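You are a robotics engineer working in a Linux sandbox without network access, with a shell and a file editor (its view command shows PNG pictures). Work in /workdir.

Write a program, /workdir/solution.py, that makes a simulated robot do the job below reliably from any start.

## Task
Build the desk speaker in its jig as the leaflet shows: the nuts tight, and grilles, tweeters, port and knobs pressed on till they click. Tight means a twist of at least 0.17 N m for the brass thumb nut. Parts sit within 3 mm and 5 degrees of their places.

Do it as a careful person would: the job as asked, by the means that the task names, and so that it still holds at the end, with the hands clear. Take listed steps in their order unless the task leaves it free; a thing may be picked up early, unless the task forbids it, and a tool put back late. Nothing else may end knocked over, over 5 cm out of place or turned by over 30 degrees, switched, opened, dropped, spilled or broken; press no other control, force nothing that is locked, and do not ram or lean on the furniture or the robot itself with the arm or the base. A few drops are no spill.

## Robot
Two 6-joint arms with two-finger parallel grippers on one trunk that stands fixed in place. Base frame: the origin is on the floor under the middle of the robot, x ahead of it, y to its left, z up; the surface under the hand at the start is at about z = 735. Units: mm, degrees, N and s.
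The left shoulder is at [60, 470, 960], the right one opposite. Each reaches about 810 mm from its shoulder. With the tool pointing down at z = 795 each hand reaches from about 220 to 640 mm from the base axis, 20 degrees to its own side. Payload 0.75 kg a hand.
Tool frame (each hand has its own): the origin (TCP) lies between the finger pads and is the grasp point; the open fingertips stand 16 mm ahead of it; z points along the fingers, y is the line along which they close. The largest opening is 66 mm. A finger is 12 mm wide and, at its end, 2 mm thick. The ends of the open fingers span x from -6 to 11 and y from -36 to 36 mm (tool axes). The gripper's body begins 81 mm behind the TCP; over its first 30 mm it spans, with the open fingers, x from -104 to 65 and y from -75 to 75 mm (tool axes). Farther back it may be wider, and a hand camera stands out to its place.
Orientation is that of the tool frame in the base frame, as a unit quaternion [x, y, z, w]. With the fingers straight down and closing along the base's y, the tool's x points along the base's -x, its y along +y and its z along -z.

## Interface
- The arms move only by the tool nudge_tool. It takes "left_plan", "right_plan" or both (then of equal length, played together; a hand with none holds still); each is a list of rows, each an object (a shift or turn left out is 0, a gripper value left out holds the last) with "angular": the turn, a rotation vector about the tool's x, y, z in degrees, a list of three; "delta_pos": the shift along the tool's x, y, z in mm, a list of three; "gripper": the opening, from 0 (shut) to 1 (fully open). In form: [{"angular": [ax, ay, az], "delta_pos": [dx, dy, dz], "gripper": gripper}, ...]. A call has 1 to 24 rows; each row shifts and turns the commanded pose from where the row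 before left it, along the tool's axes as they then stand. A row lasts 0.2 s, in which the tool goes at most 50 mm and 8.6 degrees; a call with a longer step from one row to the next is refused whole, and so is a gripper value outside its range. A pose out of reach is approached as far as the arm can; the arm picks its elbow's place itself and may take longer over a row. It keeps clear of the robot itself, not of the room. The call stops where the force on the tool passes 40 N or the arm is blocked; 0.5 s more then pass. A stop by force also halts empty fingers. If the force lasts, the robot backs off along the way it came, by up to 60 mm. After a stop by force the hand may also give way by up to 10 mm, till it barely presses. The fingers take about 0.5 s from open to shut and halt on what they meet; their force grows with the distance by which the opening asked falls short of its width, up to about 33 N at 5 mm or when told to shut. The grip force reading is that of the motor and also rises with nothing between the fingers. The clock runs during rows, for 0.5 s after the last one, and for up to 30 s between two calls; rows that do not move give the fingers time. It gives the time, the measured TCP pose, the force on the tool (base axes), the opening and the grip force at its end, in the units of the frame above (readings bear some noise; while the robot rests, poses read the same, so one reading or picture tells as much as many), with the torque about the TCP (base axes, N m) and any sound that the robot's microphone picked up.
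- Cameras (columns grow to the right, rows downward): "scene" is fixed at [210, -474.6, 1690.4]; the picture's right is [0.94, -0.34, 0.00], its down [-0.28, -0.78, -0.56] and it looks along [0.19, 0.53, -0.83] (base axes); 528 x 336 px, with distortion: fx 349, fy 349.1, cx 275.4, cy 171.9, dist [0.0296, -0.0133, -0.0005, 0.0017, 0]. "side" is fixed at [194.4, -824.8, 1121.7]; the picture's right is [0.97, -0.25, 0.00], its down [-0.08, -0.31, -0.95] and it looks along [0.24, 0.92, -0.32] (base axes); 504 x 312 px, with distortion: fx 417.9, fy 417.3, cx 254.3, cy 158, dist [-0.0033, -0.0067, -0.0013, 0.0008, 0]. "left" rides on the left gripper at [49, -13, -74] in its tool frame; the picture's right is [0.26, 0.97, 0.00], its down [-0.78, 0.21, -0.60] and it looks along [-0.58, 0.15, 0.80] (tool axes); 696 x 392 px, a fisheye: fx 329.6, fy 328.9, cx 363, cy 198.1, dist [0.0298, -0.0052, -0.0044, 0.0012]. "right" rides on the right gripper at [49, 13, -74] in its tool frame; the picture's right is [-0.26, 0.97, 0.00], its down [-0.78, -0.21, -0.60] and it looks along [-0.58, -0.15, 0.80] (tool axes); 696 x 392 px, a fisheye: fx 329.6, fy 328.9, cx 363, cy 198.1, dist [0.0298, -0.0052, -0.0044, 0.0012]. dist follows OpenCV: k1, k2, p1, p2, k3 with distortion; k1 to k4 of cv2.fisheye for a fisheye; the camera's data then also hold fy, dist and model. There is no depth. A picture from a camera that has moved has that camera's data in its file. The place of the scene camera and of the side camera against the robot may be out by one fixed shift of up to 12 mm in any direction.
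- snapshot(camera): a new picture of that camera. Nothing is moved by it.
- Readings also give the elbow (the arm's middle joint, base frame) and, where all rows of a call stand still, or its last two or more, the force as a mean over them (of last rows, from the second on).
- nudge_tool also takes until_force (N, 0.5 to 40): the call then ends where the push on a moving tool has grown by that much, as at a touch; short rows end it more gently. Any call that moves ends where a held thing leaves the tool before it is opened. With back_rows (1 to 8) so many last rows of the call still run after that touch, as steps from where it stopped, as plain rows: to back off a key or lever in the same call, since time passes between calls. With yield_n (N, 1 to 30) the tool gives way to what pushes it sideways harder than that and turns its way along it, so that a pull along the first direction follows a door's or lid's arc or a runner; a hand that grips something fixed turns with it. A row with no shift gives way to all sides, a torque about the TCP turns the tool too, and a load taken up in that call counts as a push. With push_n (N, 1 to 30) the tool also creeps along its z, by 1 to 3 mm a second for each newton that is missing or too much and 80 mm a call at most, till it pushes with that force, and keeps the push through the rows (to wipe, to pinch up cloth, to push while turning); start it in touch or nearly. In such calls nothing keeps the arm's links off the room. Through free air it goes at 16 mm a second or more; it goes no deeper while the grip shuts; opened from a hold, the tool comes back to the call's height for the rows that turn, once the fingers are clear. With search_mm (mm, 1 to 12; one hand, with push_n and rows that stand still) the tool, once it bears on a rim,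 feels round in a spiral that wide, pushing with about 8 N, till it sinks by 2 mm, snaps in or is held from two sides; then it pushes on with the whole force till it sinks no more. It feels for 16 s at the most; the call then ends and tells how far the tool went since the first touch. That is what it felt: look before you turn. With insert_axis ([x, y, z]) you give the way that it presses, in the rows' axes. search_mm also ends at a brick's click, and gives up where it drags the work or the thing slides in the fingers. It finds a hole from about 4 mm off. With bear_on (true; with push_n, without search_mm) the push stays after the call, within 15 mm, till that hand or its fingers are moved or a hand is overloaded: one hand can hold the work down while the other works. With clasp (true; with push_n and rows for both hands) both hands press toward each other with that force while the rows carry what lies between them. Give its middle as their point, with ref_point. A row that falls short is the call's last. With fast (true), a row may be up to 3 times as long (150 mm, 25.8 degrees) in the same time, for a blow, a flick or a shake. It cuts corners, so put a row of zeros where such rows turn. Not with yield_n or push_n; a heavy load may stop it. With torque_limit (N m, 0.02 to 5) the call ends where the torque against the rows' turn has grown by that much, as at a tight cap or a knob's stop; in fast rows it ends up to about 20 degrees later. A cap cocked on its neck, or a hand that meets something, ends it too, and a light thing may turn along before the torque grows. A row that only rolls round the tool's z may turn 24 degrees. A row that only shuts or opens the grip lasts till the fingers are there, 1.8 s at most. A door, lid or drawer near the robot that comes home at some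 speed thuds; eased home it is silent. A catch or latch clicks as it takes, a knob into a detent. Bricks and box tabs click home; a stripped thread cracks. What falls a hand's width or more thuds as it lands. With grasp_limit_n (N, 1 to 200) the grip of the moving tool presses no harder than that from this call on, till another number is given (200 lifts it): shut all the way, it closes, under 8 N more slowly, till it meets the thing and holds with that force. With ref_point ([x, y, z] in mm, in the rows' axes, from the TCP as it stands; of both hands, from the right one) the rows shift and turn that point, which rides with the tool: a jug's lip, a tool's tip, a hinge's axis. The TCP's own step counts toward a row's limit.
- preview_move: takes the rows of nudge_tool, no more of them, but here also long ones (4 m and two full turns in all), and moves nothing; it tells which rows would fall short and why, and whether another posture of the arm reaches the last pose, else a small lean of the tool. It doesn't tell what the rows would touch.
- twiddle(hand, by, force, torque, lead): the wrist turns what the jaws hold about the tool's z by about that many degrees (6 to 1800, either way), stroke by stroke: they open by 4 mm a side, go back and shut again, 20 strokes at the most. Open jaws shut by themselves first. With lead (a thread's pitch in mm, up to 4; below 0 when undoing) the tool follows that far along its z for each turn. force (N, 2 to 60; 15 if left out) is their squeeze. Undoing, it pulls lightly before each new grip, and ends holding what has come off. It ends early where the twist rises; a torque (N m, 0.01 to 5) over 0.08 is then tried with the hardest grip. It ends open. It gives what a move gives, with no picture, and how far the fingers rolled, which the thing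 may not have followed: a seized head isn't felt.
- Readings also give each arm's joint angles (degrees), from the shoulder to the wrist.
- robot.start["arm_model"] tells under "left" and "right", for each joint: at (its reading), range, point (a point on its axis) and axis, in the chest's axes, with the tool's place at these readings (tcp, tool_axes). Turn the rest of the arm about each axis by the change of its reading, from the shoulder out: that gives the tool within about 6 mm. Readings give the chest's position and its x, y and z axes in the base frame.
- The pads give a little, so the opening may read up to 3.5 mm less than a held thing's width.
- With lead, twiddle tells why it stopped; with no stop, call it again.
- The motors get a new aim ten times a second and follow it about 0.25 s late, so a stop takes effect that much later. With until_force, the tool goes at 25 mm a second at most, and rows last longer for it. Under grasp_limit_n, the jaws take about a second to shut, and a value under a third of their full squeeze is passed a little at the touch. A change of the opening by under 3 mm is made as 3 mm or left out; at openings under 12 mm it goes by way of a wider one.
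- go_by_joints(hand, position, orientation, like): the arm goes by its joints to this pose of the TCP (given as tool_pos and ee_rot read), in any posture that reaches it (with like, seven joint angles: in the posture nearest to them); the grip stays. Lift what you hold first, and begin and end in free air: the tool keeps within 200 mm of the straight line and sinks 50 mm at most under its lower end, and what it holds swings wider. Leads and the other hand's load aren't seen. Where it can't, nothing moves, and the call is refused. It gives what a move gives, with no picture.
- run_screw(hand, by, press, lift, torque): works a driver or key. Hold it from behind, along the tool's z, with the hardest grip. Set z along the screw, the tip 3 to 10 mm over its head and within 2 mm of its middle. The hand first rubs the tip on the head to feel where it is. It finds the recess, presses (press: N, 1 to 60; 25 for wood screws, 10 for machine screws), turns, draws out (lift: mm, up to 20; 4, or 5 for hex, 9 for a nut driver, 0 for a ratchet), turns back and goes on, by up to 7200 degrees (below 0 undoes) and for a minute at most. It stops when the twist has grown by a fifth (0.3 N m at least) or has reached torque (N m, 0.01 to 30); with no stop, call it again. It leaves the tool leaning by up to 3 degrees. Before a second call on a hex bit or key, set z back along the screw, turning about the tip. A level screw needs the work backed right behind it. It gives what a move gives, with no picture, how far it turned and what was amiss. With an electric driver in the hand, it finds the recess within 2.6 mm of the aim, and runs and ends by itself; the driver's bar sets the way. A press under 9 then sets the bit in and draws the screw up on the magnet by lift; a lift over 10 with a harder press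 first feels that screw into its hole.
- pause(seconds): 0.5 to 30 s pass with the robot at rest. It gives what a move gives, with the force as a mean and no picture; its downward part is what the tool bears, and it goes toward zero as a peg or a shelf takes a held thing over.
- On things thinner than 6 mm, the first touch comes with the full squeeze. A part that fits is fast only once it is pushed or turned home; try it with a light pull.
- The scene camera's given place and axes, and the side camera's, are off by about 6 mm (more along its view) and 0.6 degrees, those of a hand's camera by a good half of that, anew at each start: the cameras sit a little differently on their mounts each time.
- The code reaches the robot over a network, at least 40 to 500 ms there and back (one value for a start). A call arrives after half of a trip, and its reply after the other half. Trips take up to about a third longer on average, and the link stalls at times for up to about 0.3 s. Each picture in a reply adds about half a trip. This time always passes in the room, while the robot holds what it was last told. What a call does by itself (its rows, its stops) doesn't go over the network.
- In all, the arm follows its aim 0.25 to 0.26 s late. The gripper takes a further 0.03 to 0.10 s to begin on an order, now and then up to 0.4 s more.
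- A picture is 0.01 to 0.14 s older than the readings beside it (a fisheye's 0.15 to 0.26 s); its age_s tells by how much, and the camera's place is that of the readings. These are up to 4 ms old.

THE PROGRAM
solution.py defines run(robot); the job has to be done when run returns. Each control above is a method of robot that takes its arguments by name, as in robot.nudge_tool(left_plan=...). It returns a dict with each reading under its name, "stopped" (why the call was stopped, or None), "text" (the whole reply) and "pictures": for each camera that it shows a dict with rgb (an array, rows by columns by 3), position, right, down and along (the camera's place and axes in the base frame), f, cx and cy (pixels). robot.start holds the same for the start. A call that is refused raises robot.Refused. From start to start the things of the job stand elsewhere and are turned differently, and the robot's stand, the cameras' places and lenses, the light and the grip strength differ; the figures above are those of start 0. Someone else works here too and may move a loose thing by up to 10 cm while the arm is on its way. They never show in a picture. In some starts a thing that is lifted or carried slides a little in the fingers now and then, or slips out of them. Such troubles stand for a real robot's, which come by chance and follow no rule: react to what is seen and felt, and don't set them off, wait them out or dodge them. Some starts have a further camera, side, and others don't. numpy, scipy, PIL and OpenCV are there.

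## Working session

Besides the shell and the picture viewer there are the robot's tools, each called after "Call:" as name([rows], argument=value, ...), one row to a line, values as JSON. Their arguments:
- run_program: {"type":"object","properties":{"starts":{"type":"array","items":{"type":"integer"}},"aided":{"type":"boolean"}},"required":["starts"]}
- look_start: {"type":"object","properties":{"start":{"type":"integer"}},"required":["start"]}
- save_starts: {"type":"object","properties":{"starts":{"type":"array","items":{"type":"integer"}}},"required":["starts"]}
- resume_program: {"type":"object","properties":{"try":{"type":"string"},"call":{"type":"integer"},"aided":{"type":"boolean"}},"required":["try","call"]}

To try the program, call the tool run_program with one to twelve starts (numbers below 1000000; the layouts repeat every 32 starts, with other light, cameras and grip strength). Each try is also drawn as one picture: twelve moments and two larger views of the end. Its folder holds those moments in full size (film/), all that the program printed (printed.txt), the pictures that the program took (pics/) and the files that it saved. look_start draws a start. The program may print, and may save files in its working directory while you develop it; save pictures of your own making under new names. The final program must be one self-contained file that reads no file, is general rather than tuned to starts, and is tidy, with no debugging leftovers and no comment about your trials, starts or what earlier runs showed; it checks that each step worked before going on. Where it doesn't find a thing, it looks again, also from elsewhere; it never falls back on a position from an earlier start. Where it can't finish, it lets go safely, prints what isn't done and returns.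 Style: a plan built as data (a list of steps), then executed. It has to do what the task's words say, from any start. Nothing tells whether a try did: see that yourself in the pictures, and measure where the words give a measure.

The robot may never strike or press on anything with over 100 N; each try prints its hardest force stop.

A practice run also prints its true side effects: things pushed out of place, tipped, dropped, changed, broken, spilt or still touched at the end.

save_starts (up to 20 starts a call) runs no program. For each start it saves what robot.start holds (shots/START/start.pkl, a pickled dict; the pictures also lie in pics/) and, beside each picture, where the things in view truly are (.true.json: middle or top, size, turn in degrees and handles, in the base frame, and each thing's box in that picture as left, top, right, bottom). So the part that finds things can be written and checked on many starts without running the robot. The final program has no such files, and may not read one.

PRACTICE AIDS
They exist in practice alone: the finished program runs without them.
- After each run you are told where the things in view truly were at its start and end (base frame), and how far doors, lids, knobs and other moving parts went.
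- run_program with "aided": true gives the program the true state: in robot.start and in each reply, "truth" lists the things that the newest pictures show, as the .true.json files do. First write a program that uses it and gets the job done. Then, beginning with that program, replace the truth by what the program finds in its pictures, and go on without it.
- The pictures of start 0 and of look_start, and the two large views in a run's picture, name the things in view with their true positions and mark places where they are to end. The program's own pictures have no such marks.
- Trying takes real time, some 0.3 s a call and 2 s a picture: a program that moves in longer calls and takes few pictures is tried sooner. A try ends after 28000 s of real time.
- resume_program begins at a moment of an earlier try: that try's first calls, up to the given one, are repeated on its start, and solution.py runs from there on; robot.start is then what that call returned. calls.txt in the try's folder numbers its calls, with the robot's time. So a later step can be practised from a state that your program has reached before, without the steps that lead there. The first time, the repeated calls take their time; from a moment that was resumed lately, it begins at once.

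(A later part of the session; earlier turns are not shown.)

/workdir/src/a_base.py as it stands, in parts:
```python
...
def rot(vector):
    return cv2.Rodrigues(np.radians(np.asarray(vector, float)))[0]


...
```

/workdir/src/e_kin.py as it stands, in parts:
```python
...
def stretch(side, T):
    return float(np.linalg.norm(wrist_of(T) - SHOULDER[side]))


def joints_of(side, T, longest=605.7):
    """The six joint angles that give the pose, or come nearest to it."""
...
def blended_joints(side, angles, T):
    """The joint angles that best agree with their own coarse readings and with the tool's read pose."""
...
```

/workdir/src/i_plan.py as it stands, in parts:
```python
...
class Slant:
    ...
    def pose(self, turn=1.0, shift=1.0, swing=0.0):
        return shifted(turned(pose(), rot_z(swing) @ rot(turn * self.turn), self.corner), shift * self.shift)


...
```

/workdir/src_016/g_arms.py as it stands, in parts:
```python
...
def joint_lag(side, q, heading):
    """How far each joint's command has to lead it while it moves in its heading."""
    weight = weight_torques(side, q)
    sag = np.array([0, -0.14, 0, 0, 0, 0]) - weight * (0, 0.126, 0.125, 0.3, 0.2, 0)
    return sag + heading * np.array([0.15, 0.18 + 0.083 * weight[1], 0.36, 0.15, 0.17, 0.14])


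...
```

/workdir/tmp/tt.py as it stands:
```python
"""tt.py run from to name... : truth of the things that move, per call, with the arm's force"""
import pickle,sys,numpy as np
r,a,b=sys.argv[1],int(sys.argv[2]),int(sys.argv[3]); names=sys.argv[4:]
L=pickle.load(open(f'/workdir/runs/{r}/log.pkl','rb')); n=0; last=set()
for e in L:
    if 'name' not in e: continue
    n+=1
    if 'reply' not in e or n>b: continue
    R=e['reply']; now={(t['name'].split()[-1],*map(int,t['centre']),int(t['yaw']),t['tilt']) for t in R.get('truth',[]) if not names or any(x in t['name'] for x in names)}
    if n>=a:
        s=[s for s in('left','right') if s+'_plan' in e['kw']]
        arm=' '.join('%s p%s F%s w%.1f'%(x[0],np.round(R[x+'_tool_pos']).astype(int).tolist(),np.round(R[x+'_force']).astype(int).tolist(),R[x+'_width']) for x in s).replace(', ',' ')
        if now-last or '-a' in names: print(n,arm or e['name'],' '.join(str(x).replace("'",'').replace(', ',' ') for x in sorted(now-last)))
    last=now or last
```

```bash
cd /workdir/tmp; for x in "6 661 677" "22 352 369" "28 515 532" "30 412 428" "30 470 484"; do set -- $x; echo "== $1"; awk -v a=$2 -v b=$3 '$1>=a && $1<=b' ../runs/016_start$1/trace.txt | grep -v "host\|line\|feed\|tighten" | cut -c1-150; python3 tt.py 016_start$1 $2 $3 nut | cut -c1-160; done
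```

```text
== 6
661 1318s LEG nut 3.84 screw_on right 0 240 [396.4 -248.5 735.0] 30.00 [474.4 -86.4 813.0] 165.67
665 1327s sight nut 0.87 85 0.69 [1.37 2.37 1.01 0.12 -0.07 0.00]
667 1330s sight nut 0.86 83 0.68 [-0.31 0.06 -0.64 0.08 0.08 -0.00]
668 1332s down [1.56 0.22 1.34]
669 1333s shut 23.70 32.80 [1.64 0.27 1.44]
674 1344s held nut 0.54 33 [-0.23 -0.07 0.83 -0.05 -0.17 0.00] 0.69 [1.18 0.41 0.26 2.49 -22.1 0.92]
676 1346s held nut 0.71 36 [-0.17 0.01 0.22 0.25 -1.12 0.07] 0.72 [-0.29 0.06 0.33 0.00 -2.27 -0.00]
669 r p[402 -246 755] F[0 0 1] w23.7 (nut 401 -250 742 -57 0)
670 r p[403 -246 780] F[1 0 -5] w23.7 (nut 401 -250 766 -57 0)
671 r p[402 -246 856] F[0 0 -5] w23.7 (nut 402 -250 842 -57 0)
672 r p[439 -166 859] F[-6 -5 0] w23.7 (nut 441 -172 845 11 0)
673 r p[476 -87 861] F[-10 -8 -1] w23.7 (nut 480 -91 847 79 0)
675 r p[470 -82 843] F[8 9 -4] w23.7 (nut 480 -87 832 80 22)
677 r p[470 -79 840] F[-6 -6 4] w23.7 (nut 481 -85 830 80 24)
== 22
353 801s LEG nut 3.32 screw_on right 0 225 [365.1 -94.4 735.0] 45.00 [427.7 -40.3 813.0] 164.83
357 810s sight nut 0.94 91 0.75 [-1.08 -1.50 0.26 0.08 -0.12 0.00]
359 813s sight nut 0.85 82 0.58 [-0.66 -0.11 0.48 -0.06 -0.12 -0.00]
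360 816s down [1.94 0.34 1.13]
361 817s shut 23.50 26.60 [1.81 0.36 1.62]
366 827s held nut 0.57 34 [-0.16 -0.15 -0.16 0.27 -0.29 0.01] 0.72 [1.32 0.26 -0.86 2.61 -21.3 0.93]
368 830s held nut 0.73 36 [-0.12 0.10 0.01 0.22 -0.50 0.06] 0.73 [-0.14 0.11 0.01 0.47 -0.77 0.18]
352 l p[530 201 835] F[13 -8 -4] w23.5 (nut 530 201 820 10 0)
361 r p[369 -92 754] F[2 2 7] w23.5 (nut 369 -95 741 -171 0)
362 r p[369 -92 780] F[2 1 -5] w23.5 (nut 368 -94 767 -171 0)
363 r p[368 -92 858] F[1 2 -4] w23.5 (nut 368 -95 845 -171 0)
364 r p[397 -66 861] F[-7 -8 0] w23.5 (nut 399 -69 848 -111 0)
365 r p[428 -38 863] F[-6 -8 0] w23.5 (nut 430 -40 850 -51 0)
367 r p[424 -36 843] F[7 10 -2] w23.5 (nut 432 -39 833 -52 21)
369 r p[424 -36 840] F[-1 0 4] w23.5 (nut 432 -39 830 -52 22)
== 28
517 1030s LEG nut 3.31 screw_on right 0 240 [487.7 -264.8 735.0] 30.00 [470.8 -83.9 813.0] 165.54
520 1038s sight nut 0.98 95 0.92 [-1.64 0.72 0.73 0.07 -0.13 0.00]
522 1041s sight nut 0.89 85 0.80 [0.08 0.35 0.50 0.01 -0.01 0.00]
523 1043s down [0.89 -0.58 0.04]
524 1044s shut 23.40 31.10 [-0.24 -0.66 0.16]
529 1055s held nut 0.56 34 [0.12 -0.07 -0.12 0.01 -0.14 0.00] 0.73 [1.93 0.25 -0.91 2.38 -20.6 0.98]
531 1058s held nut 0.67 35 [-0.13 0.23 0.10 0.12 -0.41 0.04] 0.77 [-0.00 0.03 -0.09 0.93 -0.26 0.35]
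515 l p[576 141 843] F[11 -9 -2] w22.2 (nut 579 151 820 20 0)
516 l p[577 141 843] F[11 -9 -2] w22.2 (nut 579 151 820 16 0)
524 r p[498 -266 755] F[-1 -1 4] w23.4 (nut 495 -270 742 -161 0)
525 r p[499 -265 781] F[5 3 -4] w23.4 (nut 497 -269 767 -161 1)
526 r p[501 -266 858] F[1 0 -5] w23.4 (nut 498 -269 844 -160 1)
527 r p[489 -177 860] F[-5 -4 0] w23.4 (nut 489 -182 846 -93 0)
528 r p[477 -86 862] F[3 3 2] w23.4 (nut 480 -90 849 -25 0)
530 r p[471 -85 844] F[8 10 -2] w23.4 (nut 479 -92 831 -24 21)
532 r p[471 -84 842] F[1 1 7] w23.4 (nut 479 -91 829 -24 21)
== 30
412 892s LEG nut 4.43 screw_on right 0 240 [397.9 -413.7 735.0] 15.00 [476.2 -90.7 813.0] 164.92
416 900s sight nut 1.00 97 0.94 [1.16 2.27 -0.76 0.01 -0.05 0.00]
418 903s sight nut 0.81 78 0.63 [0.01 0.20 0.01 -0.08 -0.15 0.00]
419 905s down [0.44 -0.56 -0.73]
420 906s shut 24.20 26.50 [0.54 -0.16 -0.31]
425 917s held nut 0.56 37 [-0.04 -0.26 -0.63 0.11 0.09 0.01] 0.73 [1.93 0.39 -1.89 3.42 -18.2 0.99]
427 920s held nut 0.70 35 [-0.02 0.08 -0.11 0.27 -0.65 0.06] 0.70 [-0.01 0.05 -0.11 0.74 -0.83 0.26]
412 l p[578 155 852] F[1 -1 -4] w30.4 (nut 579 151 820 50 0)
420 r p[407 -408 755] F[1 0 4] w24.2 (nut 404 -410 742 109 4)
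421 r p[407 -408 780] F[-1 0 -6] w24.2 (nut 404 -410 766 109 4)
422 r p[407 -408 859] F[0 0 -6] w24.2 (nut 403 -410 845 109 4)
423 r p[440 -246 862] F[-6 -4 0] w24.2 (nut 441 -254 848 -176 3)
424 r p[475 -85 864] F[-10 -9 -1] w24.2 (nut 481 -90 849 -101 3)
426 r p[469 -82 846] F[9 11 -2] w24.2 (nut 479 -90 833 -99 19)
428 r p[469 -82 842] F[-1 -1 3] w24.2 (nut 479 -90 829 -99 19)
== 30
470 1006s TROUBLE nut its thread does not catch
470 1006s LEG nut 4.64 screw_on right 0 210 [399.0 -411.3 734.6] 15.00 [476.2 -90.7 813.0] 134.92
472 1009s sight nut 0.99 96 0.93 [0.56 0.63 -0.85 -0.01 -0.11 -0.00]
474 1012s sight nut 0.80 76 0.60 [-0.40 0.22 0.38 -0.03 -0.08 0.00]
475 1014s down [0.09 -0.37 -0.19]
476 1015s shut 22.20 25.80 [0.02 -0.39 0.26]
481 1025s held nut 0.60 35 [-0.25 -0.11 -0.24 0.20 0.25 0.00] 0.72 [1.72 0.47 -1.81 2.92 -18.4 0.85]
483 1028s held nut 0.76 39 [-0.06 0.03 -0.02 0.33 -0.42 0.10] 0.77 [-0.11 0.10 0.03 0.54 -0.65 0.19]
470 r p[406 -409 772] F[6 0 -5] w30.0 (nut 404 -409 741 126 0)
476 r p[408 -408 754] F[1 0 7] w22.2 (nut 404 -410 742 126 0)
477 r p[408 -408 779] F[-1 -1 -6] w22.2 (nut 404 -410 766 126 0)
478 r p[408 -407 858] F[1 -1 -5] w22.2 (nut 404 -410 844 126 0)
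479 r p[441 -245 860] F[-6 -5 0] w22.2 (nut 441 -252 846 -174 0)
480 r p[476 -83 862] F[-10 -10 -1] w22.2 (nut 480 -90 848 -113 0)
482 r p[473 -78 842] F[-5 -7 -1] w22.2 (nut 481 -89 832 -113 19)
484 r p[473 -78 840] F[0 1 5] w22.2 (nut 481 -89 829 -113 20)
```

```bash
cd /workdir/tmp; cat > t43.py <<'EOF'
from dev import *
r,a,b,side=sys.argv[1],int(sys.argv[2]),int(sys.argv[3]),sys.argv[4]
L=[e for e in pickle.load(open(f'/workdir/runs/{r}/log.pkl','rb')) if 'name' in e]; aim=None
for n,e in enumerate(L,1):
    if 'reply' not in e or e['name']=='snapshot': continue
    R=e['reply']; rd=pose(R[side+'_tool_pos'],Rotation.from_quat(R[side+'_ee_rot']).as_matrix()); qs=[]
    if e['name']=='go_by_joints' and e['kw']['hand']==side: aim=pose(e['kw']['position'],Rotation.from_quat(e['kw']['orientation']).as_matrix())
    for row in e['kw'].get(side+'_plan',[]):
        aim=aim@pose(row.get('delta_pos',(0,0,0)),rot(row.get('angular',(0,0,0)))); qs.append(joints_of(side,aim))
    if a<=n<=b and qs:
        q=blended_joints(side,R[side+'_joint angles'],rd); mid=joint_lag(side,q,np.zeros(6)); fr=joint_lag(side,q,np.ones(6))-mid
        print(n,'q',q,'lag/fr',(qs[-1]-q-mid)/fr,'str %.1f'%stretch(side,aim),'lift cmds',np.array(qs)[:,1].round(1),'elbow',np.array(qs)[:,2].round(1),R['text'].count('joints allow'))
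EOF
python3 t43.py 016_start13 130 152 left
```

```text
130 q [-49.47  62.52  31.2   23.5   75.19 -52.43] lag/fr [ 0.5   1.17 -2.15  0.49  1.93  0.03] str 597.8 lift cmds [59.7 61.3 62.3 62.3 62.3 62.3] elbow [34.7 31.7 29.9 29.9 29.9 29.9] 1
132 q [-49.45  64.84  27.4   23.11  77.37 -51.51] lag/fr [-0.01  1.05 -1.5  -1.45  1.26  1.64] str 600.6 lift cmds [62.6 63.8 64.5 64.5 64.5] elbow [29.5 27.5 26.4 26.4 26.4] 1
133 q [-49.42  65.86  26.79  22.9   77.52 -51.41] lag/fr [-0.22  0.14  4.37  1.39 -6.41 -3.3 ] str 599.5 lift cmds [64.5 64.6 64.6 64.6 64.6] elbow [27.4 27.7 27.9 27.9 27.9] 1
134 q [-49.43  65.79  27.81  23.12  75.31 -52.  ] lag/fr [-1.19 -1.07  6.76  2.46 -7.84 -5.58] str 598.0 lift cmds [63.3 63.3 63.3 63.2 63.2 63.2] elbow [27.2 28.3 29.2 29.7 29.7 29.7] 1
135 q [-49.45  65.79  28.51  22.2   76.41 -52.11] lag/fr [-1.03 -1.16  2.33 -0.01 -3.16 -1.03] str 598.7 lift cmds [63.1 63.1 63.1] elbow [28.9 28.9 28.9] 1
136 q [-49.79  64.69  33.66  23.61  71.57 -53.83] lag/fr [-1.03 -1.31  2.96  1.76 -2.61 -2.84] str 593.7 lift cmds [63.  62.5 62.1 61.9 61.9 61.9] elbow [29.5 31.5 33.3 34.2 34.2 34.2] 1
137 q [-49.77  65.75  34.49  23.8   70.55 -54.41] lag/fr [-0.21  0.42  1.94  1.52 -3.42 -1.99] str 593.2 lift cmds [64.4 64.5 64.7 64.7 64.7 64.7] elbow [33.7 34.1 34.4 34.7 34.7 34.7] 1
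138 q [-49.74  66.23  34.69  23.99  69.36 -54.99] lag/fr [-1.36  0.74  1.94  1.11 -2.   -0.49] str 593.0 lift cmds [65.4 65.5 65.6 65.6 65.6] elbow [34.5 34.7 34.9 34.9 34.9] 1
139 q [-49.74  65.88  35.4   24.09  68.71 -55.02] lag/fr [-1.33 -0.85 -0.14  0.47  1.58  1.56] str 593.0 lift cmds [63.6 63.6 63.6 63.6] elbow [34.8 34.9 34.9 34.9] 1
140 q [-49.76  65.47  35.07  23.99  69.39 -55.04] lag/fr [-1.24 -0.65 -1.18 -1.05  0.55  2.16] str 593.8 lift cmds [64.4 63.4 63.4 63.4 63.4] elbow [34.4 34.2 34.2 34.2 34.2] 1
141 q [-49.71  65.44  36.1   23.92  68.58 -55.31] lag/fr [-1.7   1.28 -1.45  0.6   2.81  3.68] str 592.8 lift cmds [65.1 65.3 65.3 65.3 65.3] elbow [35.  35.1 35.1 35.1 35.1] 1
142 q [-49.79  65.94  35.11  24.1   69.29 -54.92] lag/fr [-1.24  0.96 -1.68  0.23  1.65  1.32] str 593.9 lift cmds [65.1 65.3 65.5 65.5 65.5] elbow [35.  34.4 34.  34.  34. ] 1
143 q [-49.8   66.    34.89  23.92  69.29 -54.9 ] lag/fr [-1.27  1.04 -1.83 -0.68  2.43  1.44] str 594.2 lift cmds [64.5 65.6 65.6 65.6 65.6] elbow [34.2 33.9 33.7 33.7 33.7] 1
144 q [-49.78  61.84  31.33  23.01  76.2  -51.81] lag/fr [-0.16 -0.43 -3.21 -0.45  4.19 -0.8 ] str 598.0 lift cmds [64.6 64.6 64.6 63.2 62.5 61.7 61.  60.4 60.1 60. ] elbow [34.4 34.4 34.4 33.9 33.7 33.1 32.3 31.2 30.2 29.7] 1
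145 q [-49.74  61.84  30.43  22.9   77.2  -51.4 ] lag/fr [-0.23 -1.11 -0.2  -0.63 -0.8  -0.17] str 597.9 lift cmds [59.3 59.3] elbow [30.2 29.9] 1
146 q [-53.18  45.63  62.    25.43  58.98 -61.79] lag/fr [-0.75 -1.12  2.5   1.2  -3.74 -1.92] str 546.4 lift cmds [55.3 49.6 45.2 43.2] elbow [38.5 49.9 58.6 62.4] 1
147 q [-53.04  46.33  63.3   25.6   57.09 -62.42] lag/fr [ 0.32  1.03  0.58  2.38 -0.5  -2.04] str 545.0 lift cmds [45.4 45.8 46.  46.  46.  46. ] elbow [62.2 62.7 63.  63.  63.  63. ] 1
149 q [-50.51  58.71  39.68  25.9   70.46 -55.99] lag/fr [ 1.07  1.29 -3.07  0.87  3.37  1.09] str 589.3 lift cmds [46.8 48.5 51.4 54.6 57.1 58.6] elbow [60.9 57.6 52.1 45.8 40.9 38.1] 1
150 q [-50.46  62.31  41.2   26.35  66.2  -58.  ] lag/fr [-0.22  0.8   1.39  3.52 -3.35 -2.86] str 585.2 lift cmds [58.6 59.  59.8 60.7 61.4 61.7 61.7 61.7 61.7] elbow [39.8 40.2 40.7 41.1 41.1 41.2 41.2 41.2 41.2] 1
151 q [-50.48  62.83  40.92  26.99  65.31 -57.62] lag/fr [ -1.14   1.52   2.81   1.05  -6.17 -10.26] str 584.9 lift cmds [62.1 62.4 62.8 63.  63.  63. ] elbow [41.2 41.3 41.4 41.4 41.4 41.4] 1
152 q [-50.49  61.29  40.18  26.39  67.29 -56.51] lag/fr [ 0.09 -1.05 -0.4   0.52  0.75 -0.43] str 587.4 lift cmds [60.1 59.6 59.1 58.8] elbow [40.  39.9 39.7 39.6] 1
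```

```bash
cd /workdir; ls; wc -l src/*; cat src/l_work.py
```

```text
pics
runs
shots
solution.py
src
src_008
src_013
src_014
src_015
src_016
start0
tmp
   103 src/a_base.py
   169 src/b_shape.py
   157 src/c_view.py
   203 src/d_models.py
   166 src/e_kin.py
    90 src/f_find.py
   266 src/g_arms.py
   209 src/h_bench.py
   180 src/i_plan.py
   101 src/i_sweep.py
   226 src/j_move.py
   212 src/k_hand.py
   325 src/l_work.py
    44 src/m_run.py
  2451 total


# ---------------------------------------------------------------------------------------------
# Fixing the parts
# ---------------------------------------------------------------------------------------------

GRIP_PRESSES, TIP_PRESSES = (11, 17), (14, 22, 28, 33)
RUNNING_PINCH = 2.2  # by this much the opening falls short of a nut while it runs freely
THREAD_LEAD = 0.85
BEARING_TWIST, LEAST_TWIST, TIGHT_TWIST = 0.1, 0.23, 0.31
SLOT_AIMS = (0, 2, -2, 4, -4)
FAR_END_LOW = pose(R=rot_y(1))  # pushed near its other end, a divider can't jam that way round
PAD_TOP, PAD_SLACKS = 23.5, (1.6, 1.7, 1.9, 2.2, 2.5, 2.8, 3.1)
SWEEP_SPEED = 6.0
MOST_TRIES, MOST_SWEEPS = 9, 5


def sits(kind, seat, T, slack, most_turn=5.0):
    """Whether a part at T counts as in its seat, as far as one picture can tell."""
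    twist = twist_between(seat, T, apply(seat, kind.middle))
    aside, turn, tilt = (np.linalg.norm(twist[axes]) for axes in ([0, 1], [3, 4, 5], [3, 4]))
    return aside < slack and abs(twist[2]) < 3.7 and turn < most_turn and np.radians(tilt) * kind.radius < 5


class Builder(Handler):
    def set_down(self, part, step):
        self.see_held(self.arms.look(self.hold.side), part)
        target = self.bench.cabinet @ step.seat
        self.feed(target, -3.5, (4, 40))
        target = self.felt(target)
        self.let_go(part)
        part.T = target

    def sweep(self, part, step):
        """Lowers the amplifier into the lane and pushes along it, as long as the hand keeps up."""
        arms, side, cabinet = self.arms, self.hold.side, self.bench.cabinet
        self.see_held(arms.look(side), part)
        if not self.feed(cabinet @ step.release, SWEEP_HEIGHT, (18, RIM + 20)):
            raise Trouble("it does not get down behind the cabinet")
        runs = np.linspace(0, step.length, int(step.length / SWEEP_SPEED) + 2)[1:]
        for stage in np.array_split(runs, len(runs) // 7 + 1):
            poses = [cabinet @ step.along(run, SWEEP_HEIGHT) for run in stage]
            ran = arms.play(Motion(arms, side).through([T @ self.hold.G for T in poses]).rest(1))
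            lag = step.way * (poses[-1] - self.held)[1, 3]
            trace("sweep", stage[-1], twist_between(poses[-1], self.held, poses[-1][:3, 3]), arms.reply[side + "_force"])
            if not ran or lag > SWEEP_GAP:
                break
        self.carry(shifted(self.held, -SWEEP_GAP * step.way * cabinet[:3, 1]), 2 * CREEP, rest=0)
        arms.rise(side, 30)

    def find_seated(self, part, step, hold):
        """Looks at a part that has been let go. Gives its seat's pose and its own as they show."""
        part.T, hold.G = self.bench.cabinet @ step.seat, hold.planned
        seen = self.see_seated(self.look_over(part, hold), part, step.seat)
        if seen is None:
            raise Lost("it is not in its seat")
        return seen

    def check(self, part, step, hold):
        if not sits(part.kind, *self.find_seated(part, step, hold), step.slack):
            raise Trouble("it sits askew")

    def leave(self, part, step):
        """Lets the part go, and makes sure that it sits in its seat."""
        hold = self.hold
        self.let_go(part)
        self.check(part, step, hold)

    def lay_in(self, part, step):
        self.insert(part, step)
        self.leave(part, step)

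    def bed_down(self, part, step):
        """Lays a pad in. Nothing guides it, so it is shifted by its top till it lies true."""
        hold, lean, allowance = self.hold, step.release[:3, :3], np.zeros(3)
        self.settle(self.insert(part, step))
        self.let_go(part)
        for count, slack in enumerate(PAD_SLACKS):
            seat, T = self.find_seated(part, step, hold)
            if sits(PAD, seat, T, slack, 3.5):
                return
            allowance -= (count > 0) * np.clip((T - seat)[:3, 3], -3, 3) * (0.5, 0.5, 0)
            hold.G = lifted(hold.planned, PAD_TOP - hold.grip.point[2])
            goal = turned(T @ hold.G, lean, apply(T @ hold.G, TIP))
            self.close_in(hold.side, lifted(goal, 14), hold.grip.width + RELEASE_SLACK - 0.5)
            if self.grasp(part, hold, goal):
                self.arms.rise(hold.side, 4.5, CREEP)
                self.settle(shifted(seat, allowance) @ pose((0, 0, 4.5), lean))
                self.let_go(part)
        self.check(part, step, hold)

    def enter_slots(self, part, step, aimed):
        """Gets a divider's ends into their slots, the near one first. Gives how many are in, and the seat's pose."""
        target = self.dip(part, step, aimed)
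        if target is None:
            return 0, aimed
        if not self.feed(target, step.entry - 17):
            return 1, target
        self.see_swing(self.arms.look(self.hold.side), part, target @ inv(step.seat))
        far_end = apply(inv(target) @ self.held, -step.slant.corner)
        trace("far end", far_end)
        return 1 + (far_end[2] < step.entry - 9), target

    def slide_in(self, part, step):
        """Slides a divider down its slots. After a catch it is levelled anew, and aimed otherwise."""
        hold, catches = self.hold, [0, 0]
        for _ in range(MOST_TRIES):
            aimed = self.line_up(part, step)
            near, far = (SLOT_AIMS[count % len(SLOT_AIMS)] for count in catches)
            aim = turned(pose((0, near, 0)), rot_z(np.degrees(far / part.kind.size[0])), step.slant.corner)
            ends, target = self.enter_slots(part, step, aimed @ aim)
            if ends == 2:
                self.work_down(part.kind, target @ FAR_END_LOW, -2.0, 8, (8, step.entry - 22))
                trace("slide from", self.height_over(target))
                return self.leave(part, step)
            catches[ends] += 1
            trace("catches", catches)
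            self.back_out(aimed, step)
            self.square(part)
            self.travel(hold.side, step.approach(self.bench.cabinet) @ hold.G, part)
        raise Trouble("it does not go in")

    def click_in(self, part, step):
        """Pushes the part home in the grip, or else with the fingertips on its rim."""
        arms, side = self.arms, self.hold.side
        snaps = arms.snaps
        self.insert(part, step)
        R = arms.tool(side)[:3, :3]
        corner = TIP + np.array([TIP_HALF_WIDTH * np.clip(-R[2, 0] / 0.1, -1, 1), 0, 0])
        top = pose(apply(self.held, part.kind.level * UP) - R @ corner, R)
        snapped = arms.snaps > snaps or arms.press(side, GRIP_PRESSES, self.foot)
        self.let_go(part)
        if snapped:
            return
        trace("unsnapped", arms.play(Motion(arms, side).rest(2)), self.see_seated(arms.look(side), part, step.seat))
        for _ in range(2):
            arms.go(side, lifted(top, 5), GENTLE, opening=part.kind.rim, rest=1)
            arms.go(side, lifted(top, -2.5), CREEP, rest=1)
            trace("on top", twist_between(top, arms.tool(side), apply(top, corner)), arms.width(side))
            snapped = arms.press(side, TIP_PRESSES, corner)
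            arms.rise(side, 15)
            arms.anchor(side)
            if snapped:
                return
        raise Trouble("it does not click")

    def swing(self, motion, T, start, end, force=NO_FORCE):
        """Adds the rows that turn the hand clockwise about a nut at T, from one angle to another."""
        def path(s):
            return T @ upright(0, 0, 0, -start - s * (end - start)) @ self.hold.G
        speed = 22 - 0.2 * abs(self.hold.pitch)
        return motion.through(sum(paced(path, TRAVEL, speed), []), force, self.foot)

    def start_thread(self, part, step):
        """Turns the nut on its stud till it stands a light pull. Gives its seat's pose."""
        arms, side, stroke = self.arms, self.hold.side, self.hold.stroke
        for _ in range(3):
            target = self.line_up(part, step)
            self.feed(target, 0)
            self.scrub(target, 0, LANES[:1])
            height = self.height_over(target)
            arms.play(self.swing(Motion(arms, side, True), lifted(target, height), 0, stroke, -SCRUB_FORCE * UP).rest(2))
            trace("first stroke", stroke, twist_between(target, self.held, target[:3, 3]), arms.twist(side))
            before = self.held
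            self.carry(lifted(before, 7), CREEP)
            trace("pulled", self.height_over(before))
            if self.height_over(before) < 3.5:
                self.carry(before, CREEP)
                return self.felt(target)
            self.back_out(target, step)
            arms.play(self.swing(Motion(arms, side, True), lifted(target, step.entry + 14), stroke, 0).rest(3))
        raise Trouble("its thread does not catch")

    def regrip(self, T, angle):
        """Opens the fingers and turns them back round the nut, by way of the free air after a stop."""
        arms, side, opening = self.arms, self.hold.side, self.hold.grip.width + PICK_SLACK
        if not arms.anchored[side]:
            arms.play(Motion(arms, side).grip(opening))
            arms.rise(side, 20)
            arms.anchor(side)
            self.carry(lifted(T, 20), TRAVEL)
            self.carry(T, 2 * CREEP, rest=3)
        else:
            arms.play(self.swing(Motion(arms, side, True).grip(opening), T, angle, 0).rest(2))

    def tighten(self, T, idle):
        """Turns the nut on by small steps in the hardest grip, as long as it may be bearing.

        idle: the twist that the wrist reads on a free nut. Gives the angle, and the most twist beyond that."""
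        arms, side, stroke = self.arms, self.hold.side, self.hold.stroke
        arms.play(Motion(arms, side).grip(0))
        angle, twist, most = 0.0, 0.0, 0.0
        while arms.anchored[side] and most < TIGHT_TWIST and angle < (stroke if most > BEARING_TWIST else min(50, stroke)):
            angle += 4 if twist > BEARING_TWIST else 10
            if arms.play(Motion(arms, side).to(T @ upright(0, 0, 0, -angle) @ self.hold.G).rest(1)):
                twist = arms.twist(side) - idle
            most = max(most, twist)
            trace("tighten", angle, arms.twist(side) - idle, twist_between(T, self.held, T[:3, 3]), arms.width(side))
        return angle, most

    def screw_on(self, part, step):
        """Runs the nut down stroke by stroke in a light grip. Near the end each stroke begins by tightening.

        Where the fingers slip before the full twist, the least one will do once three strokes have reached it."""
        arms, hold, side, stroke = self.arms, self.hold, self.hold.side, self.hold.stroke
        seat, angle, idle, twists = self.start_thread(part, step), stroke, [], []
        height, hold.G = self.height_over(seat), hold.planned
        arms.unload(side)
        for count in range(5000 // stroke):
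            self.regrip(lifted(seat, height), angle)
            if count % (450 // stroke) == 0:
                seen = self.see_seated(arms.look(side), part, lifted(step.seat, height))
                height = np.clip(height + (0.7 * (seen[1] - seen[0])[2, 3] if seen else 0), 0, step.entry)
            T, angle, twist = lifted(seat, height), 0, 0
            if len(idle) > 2 and (height < 2 or count * stroke > 2600):
                angle, twist = self.tighten(T, np.median(idle))
            twists.append(twist)
            if twist >= TIGHT_TWIST or np.sum(np.array(twists) >= LEAST_TWIST) >= 3:
                return self.let_go(part)
            if angle < stroke and arms.anchored[side]:
                motion = Motion(arms, side, True).grip(hold.grip.width - RUNNING_PINCH)
                if arms.play(self.swing(motion, T, angle, stroke).rest(2)):
                    idle.append(arms.twist(side))
                angle = stroke
                trace("stroke", height, arms.twist(side), twist_between(seat, self.held, seat[:3, 3]), arms.width(side))
            height = max(0, height - THREAD_LEAD * stroke / 360)
        self.let_go(part)
        raise Trouble("it does not get tight")

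    def choose(self, step, parts):
        """The part that suits a step best, and its first carry."""
        seat = self.bench.cabinet @ step.seat
        part, leg = min(((part, Planner(self.bench, part).first_leg(step)) for part in parts),
                        key=lambda pair: pair[1].cost + distance(pair[0].T, seat) / 300)
        if leg.hold is None:
            raise Trouble(f"the {step.kind.name} is out of reach")
        trace("LEG", step.kind.name, leg.cost, leg.step.finish, leg.hold.side, leg.hold.pitch, leg.hold.stroke, part.T[:3, 3],
              yaw_and_tilt(part.T @ leg.first_turn @ leg.hold.G)[0], (self.bench.cabinet @ leg.step.seat)[:3, 3],
              yaw_and_tilt(self.bench.cabinet @ leg.step.release @ leg.last_turn @ leg.hold.G)[0])
        return part, leg

    def put_back(self, part, T):
        """Takes the held part back to where it was picked up."""
        self.travel(self.hold.side, lifted(T, 25) @ self.hold.G, part)
        self.see_held(self.arms.look(self.hold.side), part)
        self.work_down(part.kind, T, -3.5, 6)
        self.let_go(part)
        part.T = T

    def put_down(self):
        """Lowers what a hand may still hold till it rests, and lets it go there."""
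        if self.hold:
            self.feed(shifted(self.held, -self.height_over(upright(0, 0, TABLE)) * UP), -3.5)
            hold, self.hold = self.hold, None
            self.open_and_rise(hold.side, hold.grip.width + RELEASE_SLACK, 40)

    def attempt(self, part, leg):
        """One carry. A part that doesn't go in, or has served as a tool, is put back."""
        self.pick(part, leg)
        source = part.T @ inv(leg.last_turn)
        try:
            self.travel(leg.hold.side, leg.step.approach(self.bench.cabinet) @ leg.hold.G, part)
            getattr(self, leg.step.finish)(part, leg.step)
        except Lost:
            raise
        except Trouble:
            if self.hold:
                self.bench.awkward.append(self.bench.cabinet @ leg.step.release @ leg.hold.planned)
                self.put_back(part, source)
            raise
        if self.hold:
            self.put_back(part, source)

    def recover(self, part):
        """Finds a part again that is no longer where it was thought to be."""
        near = (self.held if self.hold else part.T)[:3, 3]
        if self.hold and self.arms.gripped[self.hold.side]:
            with suppress(Lost):
                self.put_down()
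        self.hold = None
        self.bench.parts.remove(part)
        return self.look_for(part.kind, near)

    def perform(self, step):
        """Does a step, trying again with the same part where something goes wrong. Gives the part."""
        parts, self.bench.awkward = self.bench.loose(step.kind) or [self.look_for(step.kind)], []
        for _ in range(MOST_TRIES):
            part, leg = self.choose(step, parts)
            parts = [part]
            try:
                self.attempt(part, leg)
                if leg.step is step:
                    return part
            except Trouble as trouble:
                trace("LOST" if isinstance(trouble, Lost) else "TROUBLE", step.kind.name, trouble)
                if isinstance(trouble, Lost) or self.hold:
                    parts = [self.recover(part)]
        raise Trouble(f"the {step.kind.name} could not be brought to its place")

    def prepare(self, plan):
        """Bares the battery, and sweeps out what lies behind the cabinet, where the fingers would not get at them."""
        bench = self.bench
        if step := uncovering(bench):
            self.perform(step)
            bench.find_parts([self.look_along(side) for side in SIDES])
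        for _ in range(MOST_SWEEPS):
            step = best_sweep(bench, plan)
            if step is None:
                break
            trace("SWEEP", step.way, yaw_of(step.seat), step.seat[:2, 3], step.length, [(part.kind.name, T[:2, 3].round().tolist()) for part, T in step.loads.items()])
            self.perform(step)
            bench.parts = [part for part in bench.parts if part not in step.loads]
            bench.find_parts([self.look_along(side) for side in SIDES])
        self.bench.awkward = []

    def fit(self, step):
        self.bench.mark_fitted(self.perform(step), step.seat)

    def withdraw(self):
        """Takes both hands clear."""
        with suppress(Trouble):
            self.put_down()
        for side in SIDES:
            with suppress(Trouble):
                self.travel(side, parking(side), rest=0)
```

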